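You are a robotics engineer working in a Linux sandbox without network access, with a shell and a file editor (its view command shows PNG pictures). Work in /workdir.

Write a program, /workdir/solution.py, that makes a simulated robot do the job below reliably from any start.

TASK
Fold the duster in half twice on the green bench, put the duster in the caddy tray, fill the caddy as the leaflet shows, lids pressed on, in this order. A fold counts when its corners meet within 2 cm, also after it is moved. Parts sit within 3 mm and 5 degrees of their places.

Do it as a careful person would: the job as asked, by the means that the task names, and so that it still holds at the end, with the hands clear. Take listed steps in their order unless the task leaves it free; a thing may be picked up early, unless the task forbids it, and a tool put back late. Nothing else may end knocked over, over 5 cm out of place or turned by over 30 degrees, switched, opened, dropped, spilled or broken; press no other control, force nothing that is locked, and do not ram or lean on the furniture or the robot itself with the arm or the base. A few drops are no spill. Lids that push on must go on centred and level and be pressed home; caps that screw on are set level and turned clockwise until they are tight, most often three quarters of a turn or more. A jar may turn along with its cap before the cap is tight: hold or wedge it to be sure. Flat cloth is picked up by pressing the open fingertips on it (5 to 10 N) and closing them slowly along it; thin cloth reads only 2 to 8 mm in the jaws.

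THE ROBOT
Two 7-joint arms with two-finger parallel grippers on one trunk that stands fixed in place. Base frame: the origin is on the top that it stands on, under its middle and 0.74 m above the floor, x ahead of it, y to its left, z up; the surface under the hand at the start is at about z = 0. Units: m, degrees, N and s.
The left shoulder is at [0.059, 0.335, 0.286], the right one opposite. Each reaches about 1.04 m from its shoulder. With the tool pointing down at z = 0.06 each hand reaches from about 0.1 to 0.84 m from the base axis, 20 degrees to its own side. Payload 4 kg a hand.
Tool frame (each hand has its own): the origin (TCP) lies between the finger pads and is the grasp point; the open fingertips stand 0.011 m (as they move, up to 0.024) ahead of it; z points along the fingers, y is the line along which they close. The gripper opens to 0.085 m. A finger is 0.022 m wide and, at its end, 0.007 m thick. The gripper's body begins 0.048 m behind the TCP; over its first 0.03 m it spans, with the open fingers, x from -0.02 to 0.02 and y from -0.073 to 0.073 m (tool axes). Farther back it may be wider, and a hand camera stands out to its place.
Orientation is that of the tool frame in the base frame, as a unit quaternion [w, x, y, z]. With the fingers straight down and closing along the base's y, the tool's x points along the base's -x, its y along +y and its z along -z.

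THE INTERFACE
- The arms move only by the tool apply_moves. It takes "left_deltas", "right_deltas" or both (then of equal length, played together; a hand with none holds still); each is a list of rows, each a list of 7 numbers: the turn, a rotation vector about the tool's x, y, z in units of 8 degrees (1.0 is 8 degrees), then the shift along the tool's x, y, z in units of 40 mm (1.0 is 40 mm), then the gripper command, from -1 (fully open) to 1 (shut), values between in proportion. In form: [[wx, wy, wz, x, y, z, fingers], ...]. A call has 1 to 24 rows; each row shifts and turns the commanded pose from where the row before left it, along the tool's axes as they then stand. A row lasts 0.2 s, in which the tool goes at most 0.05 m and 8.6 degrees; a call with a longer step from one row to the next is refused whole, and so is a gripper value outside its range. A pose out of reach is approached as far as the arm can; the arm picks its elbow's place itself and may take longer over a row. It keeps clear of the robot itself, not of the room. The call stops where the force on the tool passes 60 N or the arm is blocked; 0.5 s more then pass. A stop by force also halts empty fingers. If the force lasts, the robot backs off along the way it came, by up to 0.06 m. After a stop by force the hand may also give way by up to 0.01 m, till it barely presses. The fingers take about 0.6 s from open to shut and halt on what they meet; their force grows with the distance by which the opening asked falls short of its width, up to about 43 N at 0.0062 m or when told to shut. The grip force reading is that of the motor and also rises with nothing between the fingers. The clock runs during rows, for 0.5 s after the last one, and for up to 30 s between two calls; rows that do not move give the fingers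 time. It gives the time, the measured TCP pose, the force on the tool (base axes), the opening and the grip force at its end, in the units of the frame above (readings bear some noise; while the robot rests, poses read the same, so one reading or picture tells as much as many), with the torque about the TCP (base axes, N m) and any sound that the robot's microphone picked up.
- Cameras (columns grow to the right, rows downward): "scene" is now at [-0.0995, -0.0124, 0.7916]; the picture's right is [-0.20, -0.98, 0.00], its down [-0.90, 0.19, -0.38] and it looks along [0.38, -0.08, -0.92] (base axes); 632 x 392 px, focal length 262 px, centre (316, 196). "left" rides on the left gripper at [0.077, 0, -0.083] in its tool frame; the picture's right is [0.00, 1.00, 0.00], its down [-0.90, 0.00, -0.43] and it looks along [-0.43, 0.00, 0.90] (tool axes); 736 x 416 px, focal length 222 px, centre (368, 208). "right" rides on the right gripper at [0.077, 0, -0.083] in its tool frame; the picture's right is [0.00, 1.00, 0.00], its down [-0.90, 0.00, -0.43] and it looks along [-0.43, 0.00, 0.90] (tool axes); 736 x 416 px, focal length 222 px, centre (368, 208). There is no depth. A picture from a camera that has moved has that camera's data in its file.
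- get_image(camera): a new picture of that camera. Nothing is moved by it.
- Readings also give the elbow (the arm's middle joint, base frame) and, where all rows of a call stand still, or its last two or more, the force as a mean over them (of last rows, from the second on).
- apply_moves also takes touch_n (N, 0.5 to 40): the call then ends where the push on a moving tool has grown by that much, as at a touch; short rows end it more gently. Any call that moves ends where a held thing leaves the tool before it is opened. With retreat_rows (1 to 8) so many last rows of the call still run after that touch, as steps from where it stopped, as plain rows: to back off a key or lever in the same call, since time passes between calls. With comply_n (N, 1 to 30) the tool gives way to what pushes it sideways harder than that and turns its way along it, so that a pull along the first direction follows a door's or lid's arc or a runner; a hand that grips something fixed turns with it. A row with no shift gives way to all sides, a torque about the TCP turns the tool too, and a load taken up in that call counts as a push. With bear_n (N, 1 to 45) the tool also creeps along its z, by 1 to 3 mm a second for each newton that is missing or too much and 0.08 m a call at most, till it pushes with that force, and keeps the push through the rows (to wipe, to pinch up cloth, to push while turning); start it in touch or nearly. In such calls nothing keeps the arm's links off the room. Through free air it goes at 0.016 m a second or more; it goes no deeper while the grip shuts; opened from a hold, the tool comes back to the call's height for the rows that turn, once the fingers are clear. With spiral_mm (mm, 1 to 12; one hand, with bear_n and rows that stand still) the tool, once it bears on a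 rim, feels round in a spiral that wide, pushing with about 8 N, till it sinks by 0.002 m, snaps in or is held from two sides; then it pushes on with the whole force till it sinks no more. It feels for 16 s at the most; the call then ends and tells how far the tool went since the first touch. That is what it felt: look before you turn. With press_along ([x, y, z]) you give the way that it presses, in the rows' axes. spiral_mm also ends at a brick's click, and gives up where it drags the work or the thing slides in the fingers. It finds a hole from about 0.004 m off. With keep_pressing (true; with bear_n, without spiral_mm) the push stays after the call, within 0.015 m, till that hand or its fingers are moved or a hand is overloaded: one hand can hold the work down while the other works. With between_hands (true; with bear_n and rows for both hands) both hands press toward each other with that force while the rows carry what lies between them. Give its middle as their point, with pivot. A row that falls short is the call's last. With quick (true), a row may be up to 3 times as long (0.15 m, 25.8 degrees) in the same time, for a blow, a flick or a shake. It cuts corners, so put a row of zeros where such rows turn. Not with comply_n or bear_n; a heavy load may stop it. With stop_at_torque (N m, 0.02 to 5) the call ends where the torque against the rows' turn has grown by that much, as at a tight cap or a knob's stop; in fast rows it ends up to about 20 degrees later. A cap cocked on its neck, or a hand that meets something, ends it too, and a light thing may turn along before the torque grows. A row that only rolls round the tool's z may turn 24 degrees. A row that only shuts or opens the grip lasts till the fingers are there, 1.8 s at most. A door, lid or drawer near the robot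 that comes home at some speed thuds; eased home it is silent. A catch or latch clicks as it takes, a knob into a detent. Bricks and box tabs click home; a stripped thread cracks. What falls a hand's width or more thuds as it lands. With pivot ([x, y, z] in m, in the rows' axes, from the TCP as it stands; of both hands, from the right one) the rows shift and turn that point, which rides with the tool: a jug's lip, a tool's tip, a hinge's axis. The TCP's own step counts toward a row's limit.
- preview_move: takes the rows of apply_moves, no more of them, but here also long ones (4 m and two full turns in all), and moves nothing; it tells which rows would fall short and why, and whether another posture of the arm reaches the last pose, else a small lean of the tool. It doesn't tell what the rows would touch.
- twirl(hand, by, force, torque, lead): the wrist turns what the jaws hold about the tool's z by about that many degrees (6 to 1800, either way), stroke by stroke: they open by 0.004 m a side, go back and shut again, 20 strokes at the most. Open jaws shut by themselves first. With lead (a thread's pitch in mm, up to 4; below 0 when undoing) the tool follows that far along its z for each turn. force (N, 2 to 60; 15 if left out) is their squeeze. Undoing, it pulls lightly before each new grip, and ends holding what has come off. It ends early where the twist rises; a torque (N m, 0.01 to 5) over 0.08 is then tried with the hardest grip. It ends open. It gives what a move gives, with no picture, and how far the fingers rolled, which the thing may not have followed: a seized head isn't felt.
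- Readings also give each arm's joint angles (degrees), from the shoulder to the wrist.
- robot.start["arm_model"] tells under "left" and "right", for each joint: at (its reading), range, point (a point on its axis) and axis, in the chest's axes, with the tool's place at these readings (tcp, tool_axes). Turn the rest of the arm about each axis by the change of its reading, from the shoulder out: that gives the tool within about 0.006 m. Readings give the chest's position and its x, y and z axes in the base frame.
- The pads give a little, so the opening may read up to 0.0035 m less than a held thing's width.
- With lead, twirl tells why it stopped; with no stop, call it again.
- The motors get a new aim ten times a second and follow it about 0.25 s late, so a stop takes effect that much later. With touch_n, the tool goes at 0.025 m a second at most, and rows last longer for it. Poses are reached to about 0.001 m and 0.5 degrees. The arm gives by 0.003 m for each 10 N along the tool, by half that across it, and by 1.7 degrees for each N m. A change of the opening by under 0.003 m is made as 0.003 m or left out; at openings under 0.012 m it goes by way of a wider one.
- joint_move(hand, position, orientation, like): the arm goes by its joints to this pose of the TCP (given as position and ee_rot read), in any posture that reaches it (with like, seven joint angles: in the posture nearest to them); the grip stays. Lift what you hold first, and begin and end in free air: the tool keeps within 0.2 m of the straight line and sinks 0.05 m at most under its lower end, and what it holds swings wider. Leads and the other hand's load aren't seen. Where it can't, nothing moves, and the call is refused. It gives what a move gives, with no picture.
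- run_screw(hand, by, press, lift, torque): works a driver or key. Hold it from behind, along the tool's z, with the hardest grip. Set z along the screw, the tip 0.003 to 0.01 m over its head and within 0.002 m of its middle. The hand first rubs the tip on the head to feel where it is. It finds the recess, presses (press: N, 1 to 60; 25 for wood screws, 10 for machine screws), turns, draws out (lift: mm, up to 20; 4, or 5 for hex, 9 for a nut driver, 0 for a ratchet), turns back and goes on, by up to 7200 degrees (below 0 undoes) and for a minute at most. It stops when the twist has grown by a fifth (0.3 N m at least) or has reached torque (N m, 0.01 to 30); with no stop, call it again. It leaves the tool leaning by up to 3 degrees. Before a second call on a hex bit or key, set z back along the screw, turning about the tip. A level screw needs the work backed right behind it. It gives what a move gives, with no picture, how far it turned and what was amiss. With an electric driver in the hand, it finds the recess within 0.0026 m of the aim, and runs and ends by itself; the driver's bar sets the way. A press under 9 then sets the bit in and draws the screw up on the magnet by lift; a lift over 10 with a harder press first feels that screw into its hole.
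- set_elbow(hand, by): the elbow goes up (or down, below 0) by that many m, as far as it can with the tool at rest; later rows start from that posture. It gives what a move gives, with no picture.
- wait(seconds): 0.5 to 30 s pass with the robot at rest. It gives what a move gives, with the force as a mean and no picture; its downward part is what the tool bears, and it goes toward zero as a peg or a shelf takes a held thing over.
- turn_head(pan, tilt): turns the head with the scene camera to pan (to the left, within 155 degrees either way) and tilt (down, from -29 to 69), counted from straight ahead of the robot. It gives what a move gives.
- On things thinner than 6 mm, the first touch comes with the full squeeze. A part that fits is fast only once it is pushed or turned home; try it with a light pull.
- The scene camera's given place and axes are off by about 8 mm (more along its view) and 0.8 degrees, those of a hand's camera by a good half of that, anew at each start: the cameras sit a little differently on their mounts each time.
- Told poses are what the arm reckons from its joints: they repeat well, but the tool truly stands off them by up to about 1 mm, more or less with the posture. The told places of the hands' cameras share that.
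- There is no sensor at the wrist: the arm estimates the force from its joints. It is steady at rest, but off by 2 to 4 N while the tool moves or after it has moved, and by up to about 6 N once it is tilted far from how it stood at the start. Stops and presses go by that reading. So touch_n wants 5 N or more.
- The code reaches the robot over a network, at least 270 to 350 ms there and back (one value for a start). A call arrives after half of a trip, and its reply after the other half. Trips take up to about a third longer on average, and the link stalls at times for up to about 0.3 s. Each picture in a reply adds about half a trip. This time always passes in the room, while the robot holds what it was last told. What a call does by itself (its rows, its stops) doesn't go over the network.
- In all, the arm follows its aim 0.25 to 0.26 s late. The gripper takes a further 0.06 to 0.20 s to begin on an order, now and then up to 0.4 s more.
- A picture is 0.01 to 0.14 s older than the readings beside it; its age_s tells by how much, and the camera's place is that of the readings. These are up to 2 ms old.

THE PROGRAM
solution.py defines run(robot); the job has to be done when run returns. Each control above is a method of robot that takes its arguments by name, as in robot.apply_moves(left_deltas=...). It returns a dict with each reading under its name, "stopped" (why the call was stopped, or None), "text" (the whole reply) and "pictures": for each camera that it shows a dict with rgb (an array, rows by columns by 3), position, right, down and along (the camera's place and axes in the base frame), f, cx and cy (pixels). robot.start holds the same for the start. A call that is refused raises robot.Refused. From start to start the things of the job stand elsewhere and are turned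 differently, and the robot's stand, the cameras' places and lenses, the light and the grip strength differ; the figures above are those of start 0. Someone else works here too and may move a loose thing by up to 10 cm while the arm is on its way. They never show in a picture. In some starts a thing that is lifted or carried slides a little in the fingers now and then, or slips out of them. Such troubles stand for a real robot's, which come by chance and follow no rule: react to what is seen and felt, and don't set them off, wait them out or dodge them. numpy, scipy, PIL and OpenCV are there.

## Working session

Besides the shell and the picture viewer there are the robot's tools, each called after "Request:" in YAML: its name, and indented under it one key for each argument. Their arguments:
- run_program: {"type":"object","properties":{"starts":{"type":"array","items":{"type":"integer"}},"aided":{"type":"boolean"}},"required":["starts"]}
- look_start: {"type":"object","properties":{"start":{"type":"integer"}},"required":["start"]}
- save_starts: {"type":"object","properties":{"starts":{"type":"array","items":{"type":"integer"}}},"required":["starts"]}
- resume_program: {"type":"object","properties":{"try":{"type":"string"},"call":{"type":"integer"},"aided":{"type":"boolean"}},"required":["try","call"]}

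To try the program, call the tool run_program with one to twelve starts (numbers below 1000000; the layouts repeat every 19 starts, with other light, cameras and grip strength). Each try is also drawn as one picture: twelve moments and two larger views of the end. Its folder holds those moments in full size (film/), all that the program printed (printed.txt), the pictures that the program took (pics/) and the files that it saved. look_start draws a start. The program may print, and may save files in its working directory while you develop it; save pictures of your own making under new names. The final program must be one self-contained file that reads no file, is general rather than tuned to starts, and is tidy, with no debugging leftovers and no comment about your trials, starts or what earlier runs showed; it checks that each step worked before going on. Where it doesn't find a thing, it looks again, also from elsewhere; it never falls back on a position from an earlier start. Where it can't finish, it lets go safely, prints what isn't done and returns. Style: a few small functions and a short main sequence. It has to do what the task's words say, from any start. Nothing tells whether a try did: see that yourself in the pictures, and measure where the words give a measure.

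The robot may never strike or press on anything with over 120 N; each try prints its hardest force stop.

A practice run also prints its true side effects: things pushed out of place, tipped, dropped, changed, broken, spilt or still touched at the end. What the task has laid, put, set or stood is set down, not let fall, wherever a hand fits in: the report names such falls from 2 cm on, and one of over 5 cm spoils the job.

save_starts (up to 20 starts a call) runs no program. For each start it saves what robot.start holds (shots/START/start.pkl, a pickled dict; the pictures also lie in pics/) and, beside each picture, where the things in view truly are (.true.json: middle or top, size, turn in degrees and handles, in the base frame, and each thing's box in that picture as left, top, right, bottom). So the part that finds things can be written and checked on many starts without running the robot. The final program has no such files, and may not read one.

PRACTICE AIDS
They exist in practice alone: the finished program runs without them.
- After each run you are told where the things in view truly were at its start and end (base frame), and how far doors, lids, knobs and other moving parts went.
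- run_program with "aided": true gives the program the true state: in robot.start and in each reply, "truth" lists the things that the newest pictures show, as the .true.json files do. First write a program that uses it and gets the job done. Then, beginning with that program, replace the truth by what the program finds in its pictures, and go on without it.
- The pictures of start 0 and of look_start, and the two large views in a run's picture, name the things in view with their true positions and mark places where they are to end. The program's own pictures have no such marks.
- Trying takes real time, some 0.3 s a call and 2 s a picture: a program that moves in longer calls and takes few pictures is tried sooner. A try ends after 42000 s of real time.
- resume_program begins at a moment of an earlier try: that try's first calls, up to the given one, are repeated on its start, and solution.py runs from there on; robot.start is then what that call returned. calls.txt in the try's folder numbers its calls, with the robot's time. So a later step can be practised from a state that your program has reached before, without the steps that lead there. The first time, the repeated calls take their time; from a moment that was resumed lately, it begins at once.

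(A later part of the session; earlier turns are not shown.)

```bash
cd /workdir && cat dev/t_f5.py; cat dev/t_f6.py; python3 dev/t_f5.py 036 033 034 | head -60
```

```text
# t_f5.py RUN... : inner minus outer flap length, front and back, before / pinched / hung
import sys,re,glob,numpy as np; sys.path.insert(0,'/workdir/dev')
from rec import calls
from scipy.spatial.transform import Rotation as R
def corners(c,n):
    for k in range(n,0,-1):
        t=[x for x in (c[k][2].get('truth') or []) if x['name']=='duster'] if c[k][0]=='get_image' else None
        if t: return np.array(t[0]['own_corners'])
def state(c,n):
    while 'left_position' not in c[n][2]: n-=1
    return c[n][2]
for run in sys.argv[1:]:
  for d in sorted(glob.glob(f'/workdir/runs/{run}_start*')):
    seg=re.split(r'VIEW ',open(d+'/log.txt').read()); c=None
    for a,b in zip(seg[1:],seg[2:]):
        if ' L 2 ' in a.split('\n')[0] and ' laid ' in a and ' pinched ' in a:
            c=c or calls(d); g=(re.search(r'GAP (\S+)',b) or re.search(r'open (\S+)',b))[1]
            n0=int(a.split()[0]); m=re.search(r'pinched (\d+) (\[.*?\])',a); n1=int(m[1]); n2=int(re.search(r'hung (?:[ABC] )?(\d+)',a)[1])
            C0,C1,C2=(corners(c,n) for n in(n0,n1,n2)); s=state(c,n1); L,Rr=np.array(s['left_position']),np.array(s['right_position'])
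            line=(L-Rr)*[1,1,0]; line/=np.linalg.norm(line); u=np.cross(line,[0,0,1])
            o=np.argsort(C0@u); back,front=o[:2],o[2:]; back,front=(p[np.argsort(-C0[p,2])] for p in(back,front))
            f=lambda C,v,p:round((C[p[1]]-C[p[0]])@v*1000)
            w,x,y,z=s['left_ee_rot']; M=R.from_quat([x,y,z,w]).as_matrix(); roll=np.degrees(np.arcsin(M[2,1]*np.sign(M[:,1]@u)))
            print(d.split('/')[-1].replace('_start',':'),f'{front[0]}{front[1]}{back[0]}{back[1]}','front',f(C0,u,front),f(C1,u,front),f(C2,[0,0,-1],front),'back',f(C0,-u,back),f(C1,-u,back),f(C2,[0,0,-1],back),'across',f(C0,line,front),f(C0,line,back),m[2],f'roll {roll:.1f}','->',g,'regrip'*('regrip' in a))
# lateral and across offsets between the halves in first folds: pinched / hung / laid / view
import sys,re,glob,numpy as np; sys.path.insert(0,'/workdir/dev')
from rec import calls
def corners(c,n):
    for k in range(n,0,-1):
        t=[x for x in (c[k][2].get('truth') or []) if x['name']=='duster'] if c[k][0]=='get_image' else None
        if t: return np.array(t[0]['own_corners'])
def state(c,n):
    while 'left_position' not in c[n][2]: n-=1
    return c[n][2]
for run in sys.argv[1:]:
  for d in sorted(glob.glob(f'/workdir/runs/{run}_start*')):
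    seg=re.split(r'VIEW ',open(d+'/log.txt').read()); c=None
    for a,b in zip(seg[1:],seg[2:]):
        if ' L 2 ' in b.split('\n')[0] and ' L None' in a.split('\n')[0] and ' laid ' in a and ' pinched ' in a:
            c=c or calls(d); N=[int(a.split()[0])]+[int(re.search(t+r' (\d+)',a)[1]) for t in('pinched','hung','laid')]+[int(b.split()[0])]
            def frame(n):
                s=state(c,n); L,R=np.array(s['left_position']),np.array(s['right_position']); l=(L-R)*[1,1,0]; l/=np.linalg.norm(l); return (L+R)/2,l,np.cross(l,[0,0,1])
            m,l,u=frame(N[1]); C=corners(c,N[0]); o=np.argsort(C@u); near,far=(p[np.argsort(-C[p]@l)] for p in(o[:2],o[2:])); out=[]
            for n,k in zip(N,[1,1,2,3,3]):
                m,l,u=frame(N[k]); C=corners(c,n); out.append(str(np.round((C[far]-C[near])@l*1000).astype(int).tolist()))
            print(d.split('/')[-1].replace('_start',':'),*out,'across',np.round((C[far]-C[near])@-u*1000).astype(int))
036:266 1203 front 3 3 3 back -3 -1 5 across 6 -1 [0.0048, 0.0064] roll -0.0 -> 17 
036:268 1203 front 1 3 1 back -3 -2 4 across 1 -1 [0.0045, 0.0032] roll -0.0 -> 12 
036:269 2103 front 2 2 -4 back 3 4 8 across -19 0 [0.006, 0.0044] roll -0.0 -> 16 
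036:272 1203 front 4 4 4 back -2 -2 7 across -1 2 [0.0056, 0.0044] roll 0.2 -> 14 
036:275 1203 front 2 14 16 back -2 -1 6 across 4 4 [0.004, 0.0032] roll 0.4 -> 23 
036:276 1203 front 3 5 4 back -5 -4 10 across -1 3 [0.0059, 0.0051] roll -0.1 -> 17 
036:278 1203 front 8 11 16 back -6 10 10 across -6 -4 [0.0043, 0.0032] roll 0.2 -> 27 regrip
036:279 1203 front 4 4 2 back -3 -3 8 across 2 -1 [0.0065, 0.0061] roll 0.0 -> 15 
036:280 1203 front 4 5 2 back -4 -4 4 across 1 -1 [0.0044, 0.0033] roll -0.1 -> 16 
036:281 1203 front 10 10 11 back -3 -2 4 across 10 -6 [0.0044, 0.0032] roll -0.0 -> 25 
036:282 2310 front -5 1 5 back 4 6 9 across -5 -6 [0.0051, 0.0045] roll 0.2 -> 16 
036:282 0132 front -21 -23 -14 back 0 4 9 across -24 -3 [0.0064, 0.0038] roll 0.3 -> 27 
033:130 1203 front 6 5 2 back -8 -4 3 across 0 1 [0.0039, 0.0048] roll 0.1 -> 11 
033:145 0312 front 2 -5 -21 back -6 -1 -12 across -1 32 [0.0076, 0.0024] roll -0.3 -> 42 
033:149 1203 front 9 10 13 back -9 -9 5 across -7 -3 [0.0073, 0.0036] roll 0.5 -> 20 
033:151 1203 front 7 8 9 back -8 -6 1 across -3 3 [0.004, 0.0027] roll 0.2 -> 19 
033:183 3201 front 5 -4 -15 back -4 -16 -29 across 8 9 [0.0075, 0.0041] roll 0.3 -> 29 regrip
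033:183 3021 front 2 15 45 back 1 8 31 across -2 -1 [0.0104, 0.0035] roll -0.0 -> 0.32 regrip
033:77 1203 front 3 3 3 back -4 -1 6 across 1 -1 [0.0048, 0.0032] roll 0.1 -> 12 
033:80 1203 front 3 4 5 back -1 -1 8 across 1 0 [0.0056, 0.0032] roll -0.2 -> 14 
033:81 1203 front 5 5 2 back -5 -3 5 across 1 -1 [0.004, 0.006] roll 0.2 -> 15 
034:202 3021 front 11 13 33 back -5 -2 29 across -4 2 [0.0036, 0.0036] roll 0.1 -> 68 
034:221 3021 front 2 2 2 back -2 -1 7 across 1 -4 [0.0043, 0.0031] roll 0.3 -> 14 
034:225 2310 front -6 -1 6 back 3 11 12 across -2 -4 [0.0043, 0.0036] roll -0.1 -> 26 
034:227 1203 front 1 4 5 back 3 3 8 across -3 3 [0.0048, 0.0032] roll -0.3 -> 20 
034:244 1203 front 6 5 8 back -3 -3 7 across -6 -1 [0.006, 0.0033] roll -0.2 -> 35 
034:246 3201 front 5 8 10 back -1 12 35 across -2 -6 [0.0088, 0.0046] roll 0.5 -> 36 regrip
034:263 1203 front 4 4 4 back -5 -4 4 across 4 -1 [0.0044, 0.0041] roll 0.0 -> 16 
```

```bash
cd /workdir && python3 dev/t_f6.py 036 035 033 | head -60; cat /tmp/plan2.txt /tmp/replay.txt
```

```text
036:266 [-1, 12] [2, 8] [4, 4] [3, 3] [3, 3] across [ 6 -1]
036:268 [15, 2] [18, 8] [-1, 8] [1, 3] [1, 3] across [ 1 -1]
036:269 [3, 1] [7, 2] [-4, -3] [0, -3] [-1, -3] across [19  0]
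036:272 [8, -7] [6, 6] [4, 3] [4, 2] [4, 2] across [-1  2]
036:275 [13, 0] [18, 11] [1, 1] [1, 1] [2, 2] across [4 4]
036:276 [5, 4] [3, 5] [1, 4] [4, 5] [3, 5] across [-1  4]
036:278 [8, 25] [10, 22] [11, 4] [8, 6] [8, 6] across [-6 -4]
036:279 [20, 5] [20, 10] [2, 4] [4, 4] [4, 3] across [ 2 -1]
036:280 [18, 8] [15, 7] [2, 4] [4, 4] [4, 4] across [ 1 -1]
036:281 [9, 17] [13, 17] [8, 3] [10, 2] [10, 3] across [10 -6]
036:282 [7, -7] [8, -7] [-6, -4] [-5, -4] [-5, -4] across [-5 -6]
036:282 [-21, 7] [-26, 4] [-22, 0] [-20, -1] [-21, 0] across [-24  -3]
035:190 [9, 0] [6, 1] [3, 6] [4, 6] [4, 6] across [-3  0]
035:191 [9, -6] [10, -5] [1, 3] [3, 1] [3, 1] across [-3  2]
035:194 [0, 7] [2, 8] [7, 6] [6, 3] [6, 3] across [-1  0]
035:195 [7, 4] [6, 1] [6, 5] [6, 4] [6, 4] across [4 1]
035:196 [23, -4] [23, -3] [2, 2] [3, 0] [3, 0] across [-1 -1]
035:197 [-7, 14] [-4, 13] [1, 3] [2, 4] [2, 4] across [ 1 -6]
035:198 [20, -3] [21, -2] [6, 6] [5, 4] [5, 4] across [-5 -1]
035:200 [14, 7] [9, 6] [-1, 3] [5, 4] [5, 4] across [-2 -4]
035:201 [12, -11] [10, -2] [9, 6] [8, 6] [8, 6] across [-2 13]
035:203 [1, 7] [2, 7] [1, 3] [1, 1] [1, 2] across [ 0 -2]
033:130 [14, 3] [10, 3] [6, 7] [6, 8] [6, 8] across [0 1]
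033:145 [-2, 8] [-4, 7] [6, 1] [-2, -6] [-2, -6] across [  1 -33]
033:149 [13, 4] [14, 5] [10, 10] [8, 8] [8, 8] across [-7 -3]
033:151 [4, 8] [10, 8] [15, 11] [8, 6] [7, 8] across [-3  4]
033:183 [-26, 0] [-30, 0] [-4, -6] [-6, -5] [-5, -4] across [-8 -8]
033:183 [-8, 0] [-8, 0] [7, 3] [1, -1] [2, -1] across [-2 -1]
033:77 [16, 0] [9, 1] [3, 5] [3, 4] [3, 4] across [ 1 -1]
033:80 [14, -1] [13, 0] [2, 6] [2, 1] [3, 1] across [1 0]
033:81 [15, 0] [17, 1] [6, 6] [6, 4] [5, 5] across [ 1 -1]
```

```bash
cd /workdir && cat src/30_rig.py
```

```text
class Rig:
    """The robot with what it knows of its surroundings: it plans, moves and looks."""

    def __init__(self, robot):
        self.robot, self.state = robot, robot.start
        self.arms = {h: Arm(robot.start["arm_model"][h], robot.start["chest position"]) for h in HANDS}
        self.opening = dict.fromkeys(HANDS, FULL_OPEN)      # the opening last asked for
        self.mount = {}                                     # corrections before and after a camera's told place
        self.white = {}                                     # each camera's white balance
        self.room, self.parts, self.heard = None, [], []

    def tool(self, hand):
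        w, x, y, z = self.state[hand + "_ee_rot"]
        return pose(self.state[hand + "_position"], Rotation.from_quat([x, y, z, w]).as_matrix())

    def joints(self, hand):
        return np.radians(self.state[hand + "_joint angles"])

    def width(self, hand):
        return self.state[hand + "_grip_width"]

    def force(self, hand):
        return np.array(self.state[hand + "_wrist_force"])

    # planning

    def body(self, hand, q):
        tool, points, _ = self.arms[hand].forward(q)
        return arm_balls(points[:, [1, 3, 5]], tool, hand_balls(self.opening[hand]))

    def gaps(self, centres, radii, ignore=()):
        """Smallest gap from sets of balls to the room and the loose things."""
        distances = [self.room.distance(centres)]
        for part in self.parts:
            if part.frame is not None and part not in ignore:
                distances.append(part.shape.solids[0].distance(apply(inv(part.frame), centres)))
        return (np.min(distances, axis=0) - radii).min(axis=-1)

    def own_gaps(self, centres, radii):
        """Smallest gap from an arm to both shoulder columns and to itself."""
        columns = np.array([self.arms[h].points[1] - Z * z for h in HANDS for z in np.arange(0, 0.29, 0.04)])
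        return np.minimum(ball_gap(centres[:, 11:], radii[11:], columns, np.full(len(columns), 0.056)),
                          ball_gap(centres[:, 21:], radii[21:], centres[:, :7], np.full(7, 0.055)))

    def clearance(self, hand, q, ignore=()):
        """Smallest gap to the room, the loose things and the robot itself, per posture. Parts or hands may be ignored."""
        centres, radii = self.body(hand, q)
        gaps, other = [self.gaps(centres, radii, ignore), self.own_gaps(centres, radii)], HANDS[hand == "left"]
        if other not in ignore:
            gaps.append(ball_gap(centres, radii + 0.01, *self.body(other, self.joints(other)[None])))
        return np.min(gaps, axis=0)

    def stances(self, holds, square):
        """Poses for a series of holds, each of which gives per hand the place of the shut fingertips, yaw, lean and roll.

        As far as reach and room demand, a hand leans and rolls further, by the same all through; a square hand only leans.
        Also gives the worst shortfall, in metres."""
        hands, shut = list(holds[0]), hand_balls(0.02)[hand_balls(0.02)[:, 2] < -0.015]

        def poses(extra):
            return [np.array([pose(tip, downward(yaw, lean + more[0], roll + more[1])) @ pose(-Z * fingertip(0))
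                              for tip, yaw, lean, roll in (hold[hand] for hold in holds)])
                    for hand, more in zip(hands, extra.reshape(-1, 2) * [1, not square])]

        def shortfalls(extra):
            bodies, short = [], []
            for hand, tools in zip(hands, poses(extra)):
                joints = self.arms[hand].elbow_up(tools)
                centres, radii = arm_balls(joints, tools, shut)
                span = norm(joints[:, 2] - joints[:, 0])
                short += [span - 0.68, 0.31 - span, 0.012 - (self.room.distance(centres) - radii).min(axis=1)]
                bodies += [centres, radii]
            return np.maximum(short + ([0.03 - ball_gap(*bodies)] if len(hands) > 1 else []), 0).ravel()

        extra = optimize.least_squares(lambda x: np.r_[x, 5000 * shortfalls(x)], np.zeros(2 * len(hands)), max_nfev=40).x
        return [dict(zip(hands, frames)) for frames in zip(*poses(extra))], shortfalls(extra).max()

    def follow(self, hand, q, rows, gap, ignore=()):
        """Trace rows from each posture; gives the postures on the way and the joint slack (below 0: no good)."""
        arm, trace, fine = self.arms[hand], [q], np.ones(len(q), bool)
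        for frame in rows[1:]:
            q = q.copy()
            if fine.any():
                q[fine], fine[fine] = arm.solve(frame, q[fine], 6)
            fine &= np.abs(q - trace[-1]).max(axis=1) < 0.45
            trace.append(q)
        trace, ramp = np.stack(trace, axis=1), 0.003 * (np.arange(len(rows)) - 2)
        slack = np.where(fine, arm.slack(trace[:, 1:]).min(axis=1), -1)
        for i in np.flatnonzero(slack > 0):
            gaps = self.clearance(hand, trace[i], ignore)
            if (gaps < np.minimum(gap, np.minimum(gaps[0] + ramp, max(gaps[-1], 0.007) + ramp[::-1]))).any():
                slack[i] = -1
        return trace, slack

    def traces(self, hand, rows, ignore=()):
        """The ways in which the arm can play these rows, best first, and their merits."""
        arm, q = self.arms[hand], self.arms[hand].postures(rows[0])
        q = q[(arm.slack(q) > 0) & (self.clearance(hand, q, ignore) > 0.002)] if len(q) else q
        if len(q) == 0:
            return q[:, None], []
        trace, slack = self.follow(hand, q, rows, -0.002, ignore)
        elbows = arm.forward(trace.reshape(-1, 7))[1][:, 3].reshape(len(q), -1, 3)
        merit = (np.minimum(slack, 20) + 40 * elbows[:, 0, 2] + 400 * self.room.distance(elbows).min(axis=1).clip(max=0.125)
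                 - 3 * np.abs(q - self.joints(hand)).max(axis=1))
        order = [i for i in np.argsort(-merit) if slack[i] > 0]
        return trace[order], merit[order]

    def way(self, hand, frames, ignore=()):
        """A clear way to the first pose, in a posture from which straight moves lead through the others, or None.

        It has three parts: straight legs, postures to swing through, and straight legs again."""
        here, q, work = self.tool(hand), self.joints(hand)[None], rough_rows(frames)[0]
        for top in (0, 0.1, 0.135, 0.17, 0.22):
            legs = [raised(here, top), raised(frames[0], top), frames[0]]
            trace, slack = self.follow(hand, q, rough_rows([here, *legs])[0], 0.012)
            if slack[0] > 0 and self.follow(hand, trace[:, -1], work, -0.002, ignore)[1][0] > 2:
                return legs, [], []
        for start, end in ((0.15, 0.15), (0.15, 0), (0, 0.15), (0.25, 0.15)):
            trace, slack = self.follow(hand, q, rough_rows([here, raised(here, start)])[0], 0.012)
            goals = self.traces(hand, rough_rows([raised(frames[0], end), *frames])[0], ignore)[0][:, 0]
            if (slack[0] > 0 or start == 0) and (swings := self.swing_route(hand, trace[0, -1], goals)):
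                return [raised(here, start)], swings, [raised(frames[0], end), frames[0]]
        return None

    def paired_postures(self, paths):
        """Postures from which both arms can play their paths together without meeting."""
        options = [self.traces(h, rows, ignore=HANDS) for h, rows in zip(HANDS, rough_rows(*(paths[h] for h in HANDS)))]
        bodies = [[self.body(h, trace[::2]) for trace in traces[:20]] for h, (traces, _) in zip(HANDS, options)]
        best, chosen = -np.inf, None
        for (i, left), (j, right) in itertools.product(*map(enumerate, bodies)):
            merit = options[0][1][i] + options[1][1][j]
            if merit + 30 > best and (gap := ball_gap(*left, *right).min()) > 0.012 and merit + min(500 * gap, 30) > best:
                best, chosen = merit + min(500 * gap, 30), {"left": options[0][0][i, 0], "right": options[1][0][j, 0]}
        return chosen

    def swing_route(self, hand, q, goals):
        """Postures, joined by clear joint moves, that lead from one to any of the goal postures."""
        if len(goals) == 0:
            return None
        arm, rng = self.arms[hand], np.random.default_rng(1)
        gaps = [self.clearance(hand, p[None])[0] for p in (q, goals[0])]

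        def clear(a, b, margin):
            path = np.linspace(a, b, 3 + int(np.abs(b - a).max() / 0.06))
            away = np.minimum(np.abs(path - q).max(axis=1), np.abs(path[:, None] - np.array(goals)).max(axis=2).min(axis=1))
            return (self.clearance(hand, path) > np.minimum(margin, min(gaps) - 0.004 + 0.1 * away)).all()

        for goal in goals[:8]:
            if clear(q, goal, 0.025):
                return [goal]
        for margin, attempt in itertools.product((0.025, 0.008), range(0, 400, 2)):
            goal = goals[attempt // 2 % min(4, len(goals))]
            middle = (q + goal) / 2 + np.radians([0, -15, 0, -10, 0, 0, 0])
            vias = [np.clip(middle + side * (goal - q) + rng.normal(0, 0.15 + attempt / 500, 7), arm.low + 0.2, arm.high - 0.2)
                    for side in ([0] if attempt < 100 else [-0.4, 0.4])]
            if all(clear(a, b, margin) for a, b in zip([q, *vias], [*vias, goal])):
                return [*vias, goal]
        return None

    # moving

    def command(self, hand):
        return 1 - 2 * self.opening[hand] / FULL_OPEN

    def play(self, rows, **options):
        """Run rows, and make sure that nothing cut them short but a touch or a seat that they felt for."""
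        for first in range(0, len(next(iter(rows.values()))), 24):
            self.state = self.robot.apply_moves(
                **{h + "_deltas": np.asarray(r, float)[first:first + 24].tolist() for h, r in rows.items()}, **options)
            self.heard.append(str(self.state.get("heard")))
            stop = self.state["stopped"] or next((f"{k}: {v}" for k, v in self.state.items() if "out of reach" in k), None)
            if stop and ("as much as was asked" in stop or "it sank" in stop):
                return True
            if stop:
                raise (Slipped if "left the tool" in stop else Trouble)(stop)
        return False

    def glide(self, paths, speed=0.15, spin=30, **options):
        """Move hands together along straight legs, starting and ending gently. Tells whether a touch ended it."""
        frames = spaced([np.array([self.tool(h), *p]) for h, p in paths.items()], speed, spin, ease="touch_n" not in options)
        rows = {}
        for hand, path in zip(paths, frames):
            steps = inv(path[:-1]) @ path[1:]
            rows[hand] = np.c_[Rotation.from_matrix(steps[:, :3, :3]).as_rotvec(degrees=True) / 8, steps[:, :3, 3] / 0.04,
                               np.full(len(steps), self.command(hand))]
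        return self.play(rows, **options)

    def jaws(self, openings, rows=1, **options):
        """Bring the fingers to these openings, spread over so many rows."""
        moves = {}
        for hand, opening in openings.items():
            before = 1 - 2 * min(self.width(hand), FULL_OPEN) / FULL_OPEN
            self.opening[hand] = opening
            moves[hand] = np.c_[np.zeros((rows, 6)), np.linspace(before, self.command(hand), rows + 1)[1:].clip(-1, 1)]
        self.play(moves, **options)

    def swing(self, hand, goal):
        """Go to a posture by the joints, in pieces short enough to stay near the straight line."""
        q = self.joints(hand)
        tools = self.arms[hand].forward(np.linspace(q, goal, 15))[0]
        line = np.linspace(tools[0, :3, 3], tools[-1, :3, 3], 15)
        if norm(tools[:, :3, 3] - line).max() > 0.14 or tools[:, 2, 3].min() < line[:, 2].min() - 0.035:
            self.swing(hand, (q + goal) / 2)
            return self.swing(hand, goal)
        x, y, z, w = Rotation.from_matrix(tools[-1, :3, :3]).as_quat().tolist()
        try:
            self.state = self.robot.joint_move(hand=hand, position=tools[-1, :3, 3].tolist(), orientation=[w, x, y, z],
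                                               like=np.degrees(goal).tolist())
        except self.robot.Refused as refusal:
            raise Trouble(f"joint move refused: {refusal}") from None
        if self.state["stopped"]:
            raise Trouble(self.state["stopped"])

    def go(self, hand, way):
        before, swings, after = way
        if len(before) and np.abs(np.array(before) - self.tool(hand)).max() > 0.002:
            self.glide({hand: before}, 0.2, 40)
        for q in swings:
            self.swing(hand, q)
        if len(after):
            self.glide({hand: after}, 0.2, 40)

    def travel(self, hand, *frames, ignore=()):
        """Go through free air to the first pose, ready to go on through the others."""
        if not (way := self.way(hand, frames, ignore)):
            raise NoRoom(f"the {hand} arm has no clear way to {frames[0][:3, 3].round(2)}")
        self.go(hand, way)

    def line_up(self, paths):
        """Bring one hand or both to the start of their paths."""
        if len(paths) == 1:
            return self.travel(*paths, *next(iter(paths.values())))
        goals = self.paired_postures(paths)
        for hand in HANDS:
            if not goals or not (swings := self.swing_route(hand, self.joints(hand), [goals[hand]])):
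                raise NoRoom("the arms cannot work together there")
            self.go(hand, ([], swings, paths[hand][:1]))

    def settle(self, hand, frame, within=0.0005):
        """Take out what is left of the error after a move."""
        for _ in range(3):
            error = inv(self.tool(hand)) @ frame
            if norm(error[:3, 3]) < within and Rotation.from_matrix(error[:3, :3]).magnitude() < 12 * within:
                return
            self.glide({hand: [frame]}, 0.05, 15)
```

```bash
cd /workdir && python3 dev/views.py 036 4 0.62 266:96,123,155 272:72,96,123,138,153 281:71,95,121,146,171,196 278:76,91; cat /tmp/plan2.txt /tmp/replay.txt
```

```text
12 total 181 oil 7s 90>90 p0>0 t10; oil 4s 90>0 p45>45 t4; cleaner 6s 90>90 p0>0 t4; cleaner 5s 90>0 p30>60 t12; cream 7s 90>90 p0>0 t4; cream 4s 90>0 p45>45 t4; knob 10s 97>97 p7>7 t4; knob 5s 97>0 p37>60 t3
13 total 138 cream 8s 90>90 p45>45 t14; cream 4s 90>0 p30>60 t5; knob 10s 97>97 p7>7 t4; knob 5s 97>0 p37>60 t3
14 total 145 oil 6s 90>90 p0>0 t5; oil 4s 90>0 p45>45 t4; brush 4s 13>0 p17>30 t16; knob 11s 97>97 p7>7 t4; knob 5s 97>0 p37>60 t3
/workdir/runs/036_start279 42
```

View /workdir/v/a.png

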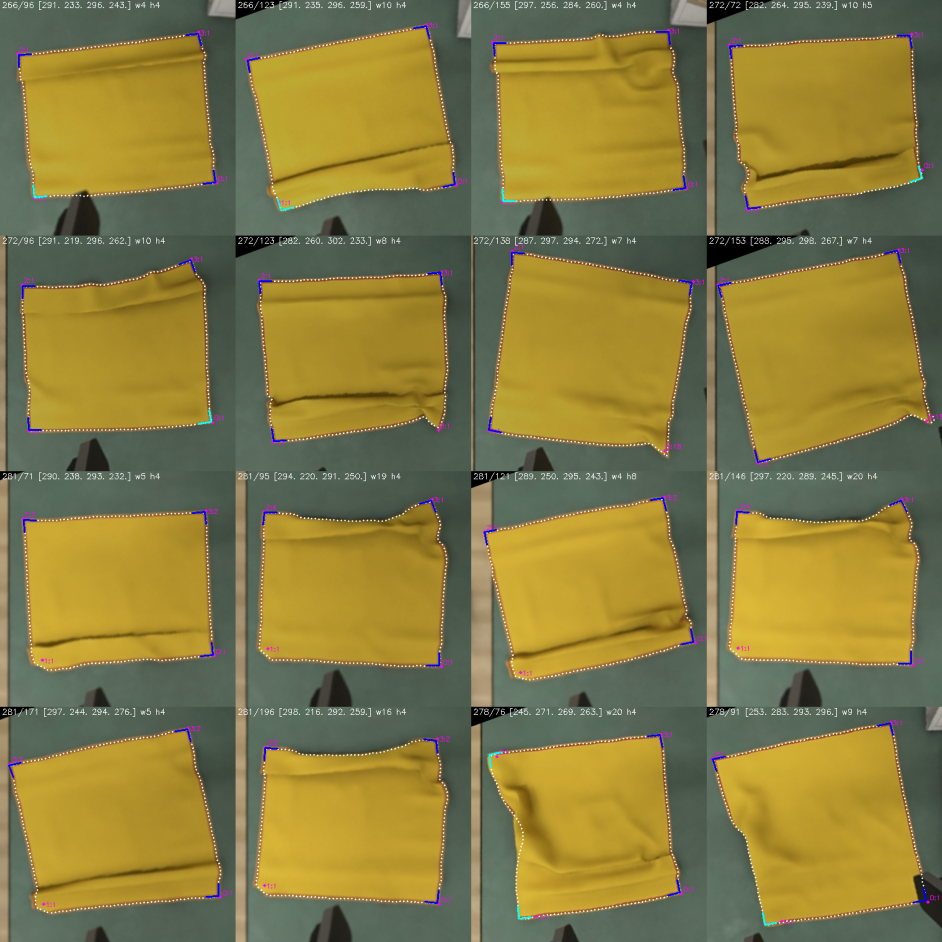

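```bash
cd /workdir && python3 dev/views.py 036 4 0.62 281:30,45 266:30,45,70 272:31,46 275:35,50 278:35,50 279:32,46,69,84,111; grep -h "drag\|VIEW" runs/036_start281/log.txt | head -4 | cut -c1-200
```

```text
[   90] VIEW 30 t 65 L None [384,459] [147,181,133,101] bl [1,14,25,12] w 17 hem 34 open 0.23 3h3 2-65
[   90]   drag [409,367] [650,350]
[  157] VIEW 45 t 89 L None [505,418] open 0.59 0h3 3h3 1h2
[  401] VIEW 71 t 153 L None [443,456] [291,238,293,232] bl [2,10,2,2] w 5 hem 4 open 0.82 off [4,21,4,3] z[1,1,3,2] hhh
```

View /workdir/v/a.png

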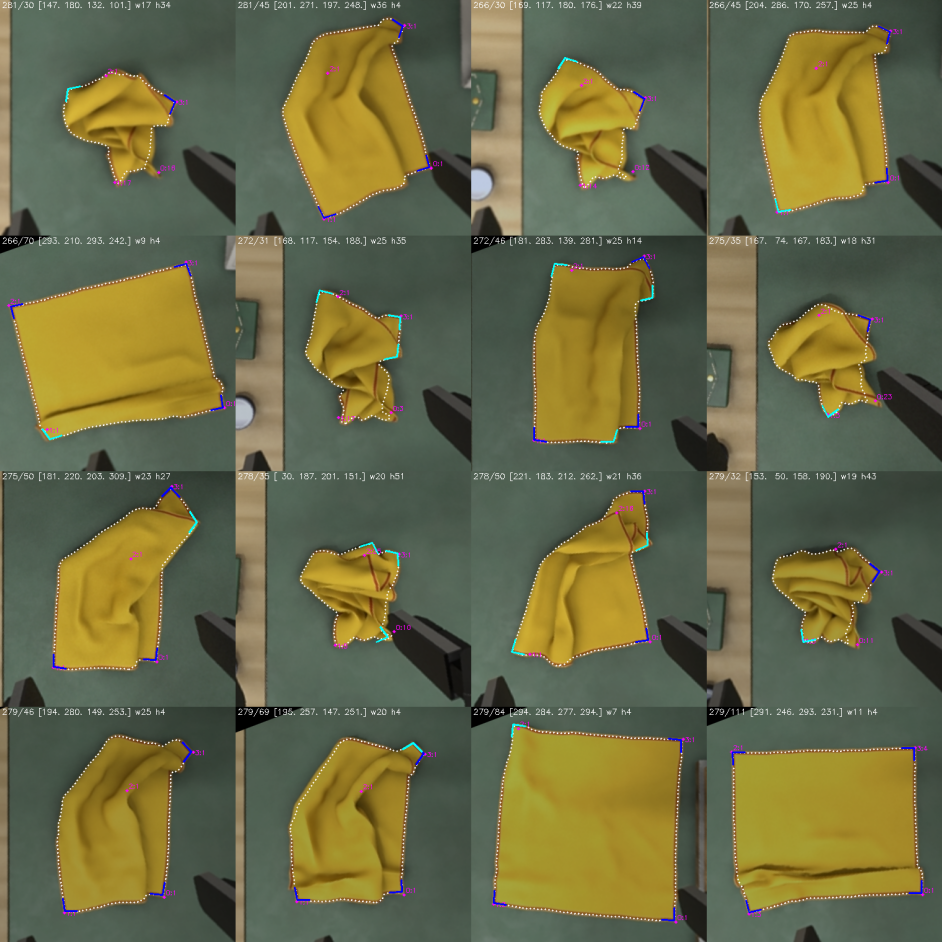

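```bash
cd /workdir && grep -h "drag\|VIEW\|slid" runs/036_start279/log.txt | head -9 | cut -c1-200; ls dev/exp*.py; for f in dev/exp1[0-6].py; do echo "== $f"; head -c 420 $f; echo; done
```

```text
[  113] VIEW 32 t 76 L None [453,515] [43,151,203,170] bl [0,9,21,40] w 20 hem 42 open 0.21 3h3 1-3
[  113]   drag [481,426] [650,350]
[  154]     slid 40 [0.0] [[-233,32,1],[-258,193,1],[-60,92,1],[1,-17,1]]
[  168] VIEW 46 t 100 L None [533,456] [193,280,151,253] bl [6,32,32,2] w 25 hem 5 open 0.51 0h3 3h3 1h2
[  339] VIEW 69 t 154 L None [532,457] [196,257,147,251] bl [14,31,24,3] w 20 hem 4 open 0.49 0h4 3h3 3-25 1h3
[  339]   drag [422,378] [280,230]
[  394]     slid 77 [0.0] [[-14,-12,1],[16,283,3],[299,243,1],[282,-23,1]]
[  413] VIEW 84 t 183 L None [425,358] [294,284,277,294] bl [3,5,7,0] w 7 hem 4 open 0.96 off [4,3,17,6] z[1,3,1,1] hh-h
[  595] VIEW 111 t 244 L None [447,429] [291,245,294,231] bl [3,16,1,1] w 11 hem 4 open 0.82 off [10,23,3,2] z[1,3,1,4] hhhh
dev/exp1.py
dev/exp10.py
dev/exp11.py
dev/exp12.py
dev/exp13.py
dev/exp14.py
dev/exp15.py
dev/exp16.py
dev/exp17.py
dev/exp2.py
dev/exp3.py
dev/exp4.py
dev/exp5.py
dev/exp6.py
dev/exp7.py
dev/exp8.py
dev/exp9.py
dev/exp_base.py
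== dev/exp10.py
import os
def T(rig,tag,cam='scene',ref=None):
    rig.robot.get_image(camera=cam); t=true_things(rig,'duster')
    if not t: log(tag,'unseen'); return
    C=np.array(t[0]['own_corners']); D=norm(C[:,None]-C)
    log(tag,rig.robot.n,'t',rig.robot.t,'open',t[0]['lies_open'],'top',t[0]['top_z'],mm(C-(C[2]*[1,1,0] if ref is None else ref)),'near',mm(np.sort(D)[:,1]),'max',mm(D.max()),'c2',mm(C[2]))
    return C,np.array
== dev/exp11.py
F=lambda f,o,h,st,z:dict(force=f,open=o,hover=h,stroke=st,stow_z=z)
VAR={0:F(8,.045,.0045,'shut',.005),1:F(8,.045,.0045,'open',.003),2:F(5,.045,.003,'shut',.005),3:F(8,.055,.003,'open',.003),4:F(8,.035,.0045,'shut',.003),5:F(5,.045,.0045,'open',.005),
6:F(8,.045,.003,'shut',.003),7:F(8,.055,.0045,'shut',.005),8:F(8,.035,.003,'open',.005),9:F(8,.045,.003,'open',.005),10:F(5,.045,.0045,'shut',.003),11:F(8,.045,.003,'sh
== dev/exp12.py
import os
def run(robot):
    s=int(os.getcwd().split('start')[-1].split('_')[0]); st0=pickle.load(open(f'/workdir/shots/{s%19}/start.pkl','rb')); robot.start.update(arm_model=st0['arm_model'])
    Q=open('/workdir/dev/queue.txt').read().strip().split('\n'); open('/workdir/dev/queue.txt','w').write('\n'.join(Q[1:] or Q)); v=eval('dict('+Q[0]+')'); P.update(v); log(s,v)
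    rig=Rig(Spy(robot)); rig.folded=v.get('folde
== dev/exp13.py
A=dict(open1=.045,tent=.05,back=.015,open2=.035,higher=.012)
B=dict(open1=.07,tent=.03,back=.003,open2=.04)
C=dict(open1=.045,tent=.03,back=.003,open2=.03)
D=dict(open1=.045,tent=.03,back=.003,open2=.04,force2=5)
E=dict(open1=.06,tent=.04,back=.005,open2=.035)
H1=dict(carry='H'); H2=dict(carry='H',stow_force=5); C1=dict(carry='C',face=.03,stow_open=.042); C2=dict(carry='C',face=.03,stow_open=.042,stow_force=5)
K1=dic
== dev/exp14.py
T='a b c d e b! b> b+'.split()
def run(robot):
    rig=Rig(Spy(robot)); w=which(rig); order=[T[(i*(1,3,5)[w%3]+w)%7] for i in range(7)]+T[7:]*(w%2)
    P.update(trials=' '.join(order),lay1='ab'[w%2],stow_force=5*(w//2%2),high=(.1,.085)[w//4%2]); log(w,{k:P[k] for k in ('lay1','stow_force','high')})
    try: do_duster(rig,prepare(rig))
    except Trouble as e: log('END',e)
    except Exception:
        import tracebac
== dev/exp15.py
EX={'n':0,'k':0}
def corners_now(rig):
    rig.robot.get_image(camera='left'); return tc(rig)[0]
def shake(rig,way):
    v=(int(abs(rig.robot.start['pictures']['left']['rgb'].sum()))+EX['k'])%4; EX['k']+=1; home={h:rig.tool(h) for h in HANDS}; side=heading(95)
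    steps=[[.07*Z,-.07*Z]*4,[.1*way,-.1*way]*4,[.04*way]*2+[-.04*way]*2+[.04*way]*2+[-.04*way]*2,[.04*way]+[.04*side,-.04*side]*4+[-.04*way]][v]
    a=corners_
== dev/exp16.py
EX={'n':0}
_advance=advance
def advance(*a,**k):
    EX['n']+=1
    if EX['n']>13: raise SystemExit
    return _advance(*a,**k)
def fill_caddy(rig): pass
_run=run
def run(robot):
    with suppress(SystemExit): _run(robot)
```

```bash
cd /workdir/dev && cat t_cache.py t_next.py t_top.py | head -70; cat /tmp/plan2.txt /tmp/replay.txt
```

```text
# t_cache.py RUN... : caches top views of recorded runs in v/cache_RUN.pkl
import sys,pickle; sys.path.insert(0,'/workdir/dev')
from views import *
for run in sys.argv[1:]:
    out={}
    for key,P,d in views(run):
        if not d: continue
        try: V=TopView(P,centre(P,d))
        except Trouble: continue
        D=dict(V.__dict__)
        for k in('flat_hem','any_hem','light'): D[k]=D[k].astype(np.float16)
        out[key]=(D,np.array(d['own_corners']),d['lies_open'])
    pickle.dump(out,open(f'/workdir/v/cache_{run}.pkl','wb')); print(run,len(out))
# t_next.py RUN... : what the policy would do at each recorded view
from cached import *
last=None
for key,V,C,o in cached(*sys.argv[1:]):
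    s=key.split(':')[1]
    if s!=last: print(); print(s,end=' '); last=s
    h=sum(c.hemmed for c in V.corners)
    if V.layers: a=f'L{V.layers}'
    elif V.middle_line is not None and h>=4: a='F'
    else:
        p=edge_pairs(V,True); a='d'
        if p:
            l,r=p[0]; line=l.point-r.point; w=np.cross(line,l.sides_by(-line)[1])[2]
            a=('S' if l.hemmed and r.hemmed else 's')+f'{norm(line)*100:.0f}'+('+' if w>0 else '-')+f'@{bearing(line):.0f}'
        if V.middle_line is not None: a='f'+a
    print(key.split(':')[2]+':'+a,end=' ')
import sys; sys.path.insert(0,'/workdir/dev')
from rec import *
ns=load_src(); globals().update({k:v for k,v in ns.items() if k[:2]!='__'})
def show(V,pics,truth=None,half=.19,scale=1,text=''):
    st=np.arange(half,-half,-.001/scale); g=np.stack(np.meshgrid(st,st,[0],indexing='ij'),-1)[:,:,0]+level(V.middle,V.origin[2])
    im=np.mean([sample(bgr(p),p.project(g)) for p in pics],0).astype(np.uint8); px=lambda P:(half-(np.array(P)-V.middle)[...,[1,0]])*1000*scale
    dots(im,px(V.outline[::6]),(255,255,255))
    if truth is not None:
        for k,q in enumerate(px(truth)): dots(im,q,(255,0,255),r=2); cv2.putText(im,f'{k}:{truth[k][2]*1000:.0f}',tuple((q+[3,-3+8*(k%2)]).astype(int)),0,.35,(255,0,255),1)
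    for c in V.corners:
        for s in c.sides: cv2.line(im,tuple(px(c.point).astype(int)),tuple(px(c.point+.02*s).astype(int)),(255,0,0) if c.hemmed else (255,255,0),2)
    cv2.putText(im,f'{text} {(V.size*1000).round()} w{V.waviness*1000:.0f} h{V.hem_depth()*1000:.0f}',(3,12),0,.42,(255,255,255),1); return im
def grid(ims,n):
    ims=ims+[ims[0]*0]*(-len(ims)%n); return np.vstack([np.hstack(ims[i:i+n]) for i in range(0,len(ims),n)])
if __name__=='__main__':
    out=[]
    for run in sorted(glob.glob('runs/013_start*'))+sorted(glob.glob('runs/012_start[0125]')):
        r=Rec(ns,run); I=[i for i,x in enumerate(r.shots) if x['cam']=='left' and x['meta']['position'][2]>.3 and x['meta']['position'][1]>.2]
        if not I: continue
        r.pic(I[0])
        for i in I[-1:] if '013' in run else I:
            p=r.pic(i); d=[t for t in r.shots[i]['truth'] if t['name']=='duster'][0]; V=TopView([p],d['centre']); out.append(show(V,[p],d['own_corners'],text=run[5:]))
            print(run[5:],[((np.array(c.info[0])*100).astype(int).tolist(),round(c.info[1]),round(1000*norm(c.point-d['own_corners']).min())) for c in V.free_corners()])
    cv2.imwrite('v/a.png',grid(out[:20],5))
12 total 181 oil 7s 90>90 p0>0 t10; oil 4s 90>0 p45>45 t4; cleaner 6s 90>90 p0>0 t4; cleaner 5s 90>0 p30>60 t12; cream 7s 90>90 p0>0 t4; cream 4s 90>0 p45>45 t4; knob 10s 97>97 p7>7 t4; knob 5s 97>0 p37>60 t3
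13 total 138 cream 8s 90>90 p45>45 t14; cream 4s 90>0 p30>60 t5; knob 10s 97>97 p7>7 t4; knob 5s 97>0 p37>60 t3
14 total 145 oil 6s 90>90 p0>0 t5; oil 4s 90>0 p45>45 t4; brush 4s 13>0 p17>30 t16; knob 11s 97>97 p7>7 t4; knob 5s 97>0 p37>60 t3
   !! call 32 right clear 0.021 slack -1.5 reached True [-76.  49. -10. 116. -69.  57. 159.] [ 0.435 -0.57   0.112]
15 total 167 brown lid 5s 18>0 p27>45 t4; oil 4s 90>0 p30>60 t12; brush 4s 87>0 p27>60 t5; brush 2s 0>0 p0>0 t14; knob 9s 97>97 p38>38 t13; knob 6s 97>0 p37>60 t5; knob 4s 0>0 p0>0 t4
/workdir/runs/036_start279 42
/workdir/runs/036_start275 63
```

```bash
cd /workdir && cat > dev/exp18.py <<'EOF'
EX={'n':0}
_advance,_loosen=advance,loosen
def advance(rig,view,stuck,fussy):
    EX['n']+=1
    if EX['n']>11: raise SystemExit
    C,t=tc(rig)
    if not view.layers and view.middle_line is not None and max(norm((view.outline-c)[:,:2]).min() for c in C)<.007:
        with suppress(NoRoom): return fold_once(rig,view)
    return _advance(rig,view,stuck,fussy)
def loosen(rig,view,stuck):
    if EX['n']<=7:
        with suppress(NoRoom): return draw_out(rig,view)
    return _loosen(rig,view,stuck)
def fold_once(rig, view):
    phi=(8,14,0)[which(rig)%3]; log('ACT F%d'%phi)
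    ends, end = view.middle_line, np.minimum(beside(rig, 0.425, 0.4), (1, 0.243, 0))
    grips, up, down, off = halving(rig, ends + np.outer([-0.02, 0.02], unit(ends[0] - ends[1])), end, 45)
    grips={h:about(apply(f,Z*fingertip(0)),pose((0,0,0),turn(Z,phi)))@f for h,f in grips.items()}
    pinch(rig, view, grips, up + down + off)
    lay(rig, up, down, off)
    return end + 0.06 * heading(120)
def fill_caddy(rig): pass
_run=run
def run(robot):
    with suppress(SystemExit): _run(robot)
EOF
grep -n "def about" -A4 src/10_geom.py; cat dev/build.sh dev/dry.sh; dev/build.sh dev/notes.py dev/exp18.py; python3 -c "import ast;ast.parse(open('solution.py').read())"; cat /tmp/plan2.txt | tail -2
```

```text
63:def about(point, motion):
64-    return pose(point) @ motion @ pose(-point)
65-
66-
67-def apply(frame, points):
#!/bin/bash
cd /workdir; cat $(ls src/*.py | grep -v 99_) dev/devlib.py "$@" > solution.py; python3 -m py_compile solution.py
python3 dev/dups.py; python3 -m pyflakes solution.py 2>/dev/null | grep -i undefined; true
#!/bin/bash
cd /workdir; (python3 dev/t_dry.py ${1:-0 1 3 4 5 2} > /tmp/a.txt 2>&1 & python3 dev/t_dry.py ${2:-6 7 8 9 10 11} > /tmp/b.txt 2>&1; wait; cat /tmp/a.txt /tmp/b.txt | grep -vE "HERE|frame [0-9]|TRY" | cut -c1-700)
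DUPLICATES ['fold_once', 'loosen', 'advance', 'fill_caddy', 'run']
15 total 167 brown lid 5s 18>0 p27>45 t4; oil 4s 90>0 p30>60 t12; brush 4s 87>0 p27>60 t5; brush 2s 0>0 p0>0 t14; knob 9s 97>97 p38>38 t13; knob 6s 97>0 p37>60 t5; knob 4s 0>0 p0>0 t4
16 total 156 brown tin 5s 27>0 p5>22 t5; oil 2s 0>0 p15>15 t18; cleaner 6s 90>90 p0>0 t5; cleaner 3s 90>0 p30>60 t11; brush 3s 23>0 p21>15 t4; knob 9s 97>97 p7>7 t4; knob 5s 97>0 p37>60 t3
```

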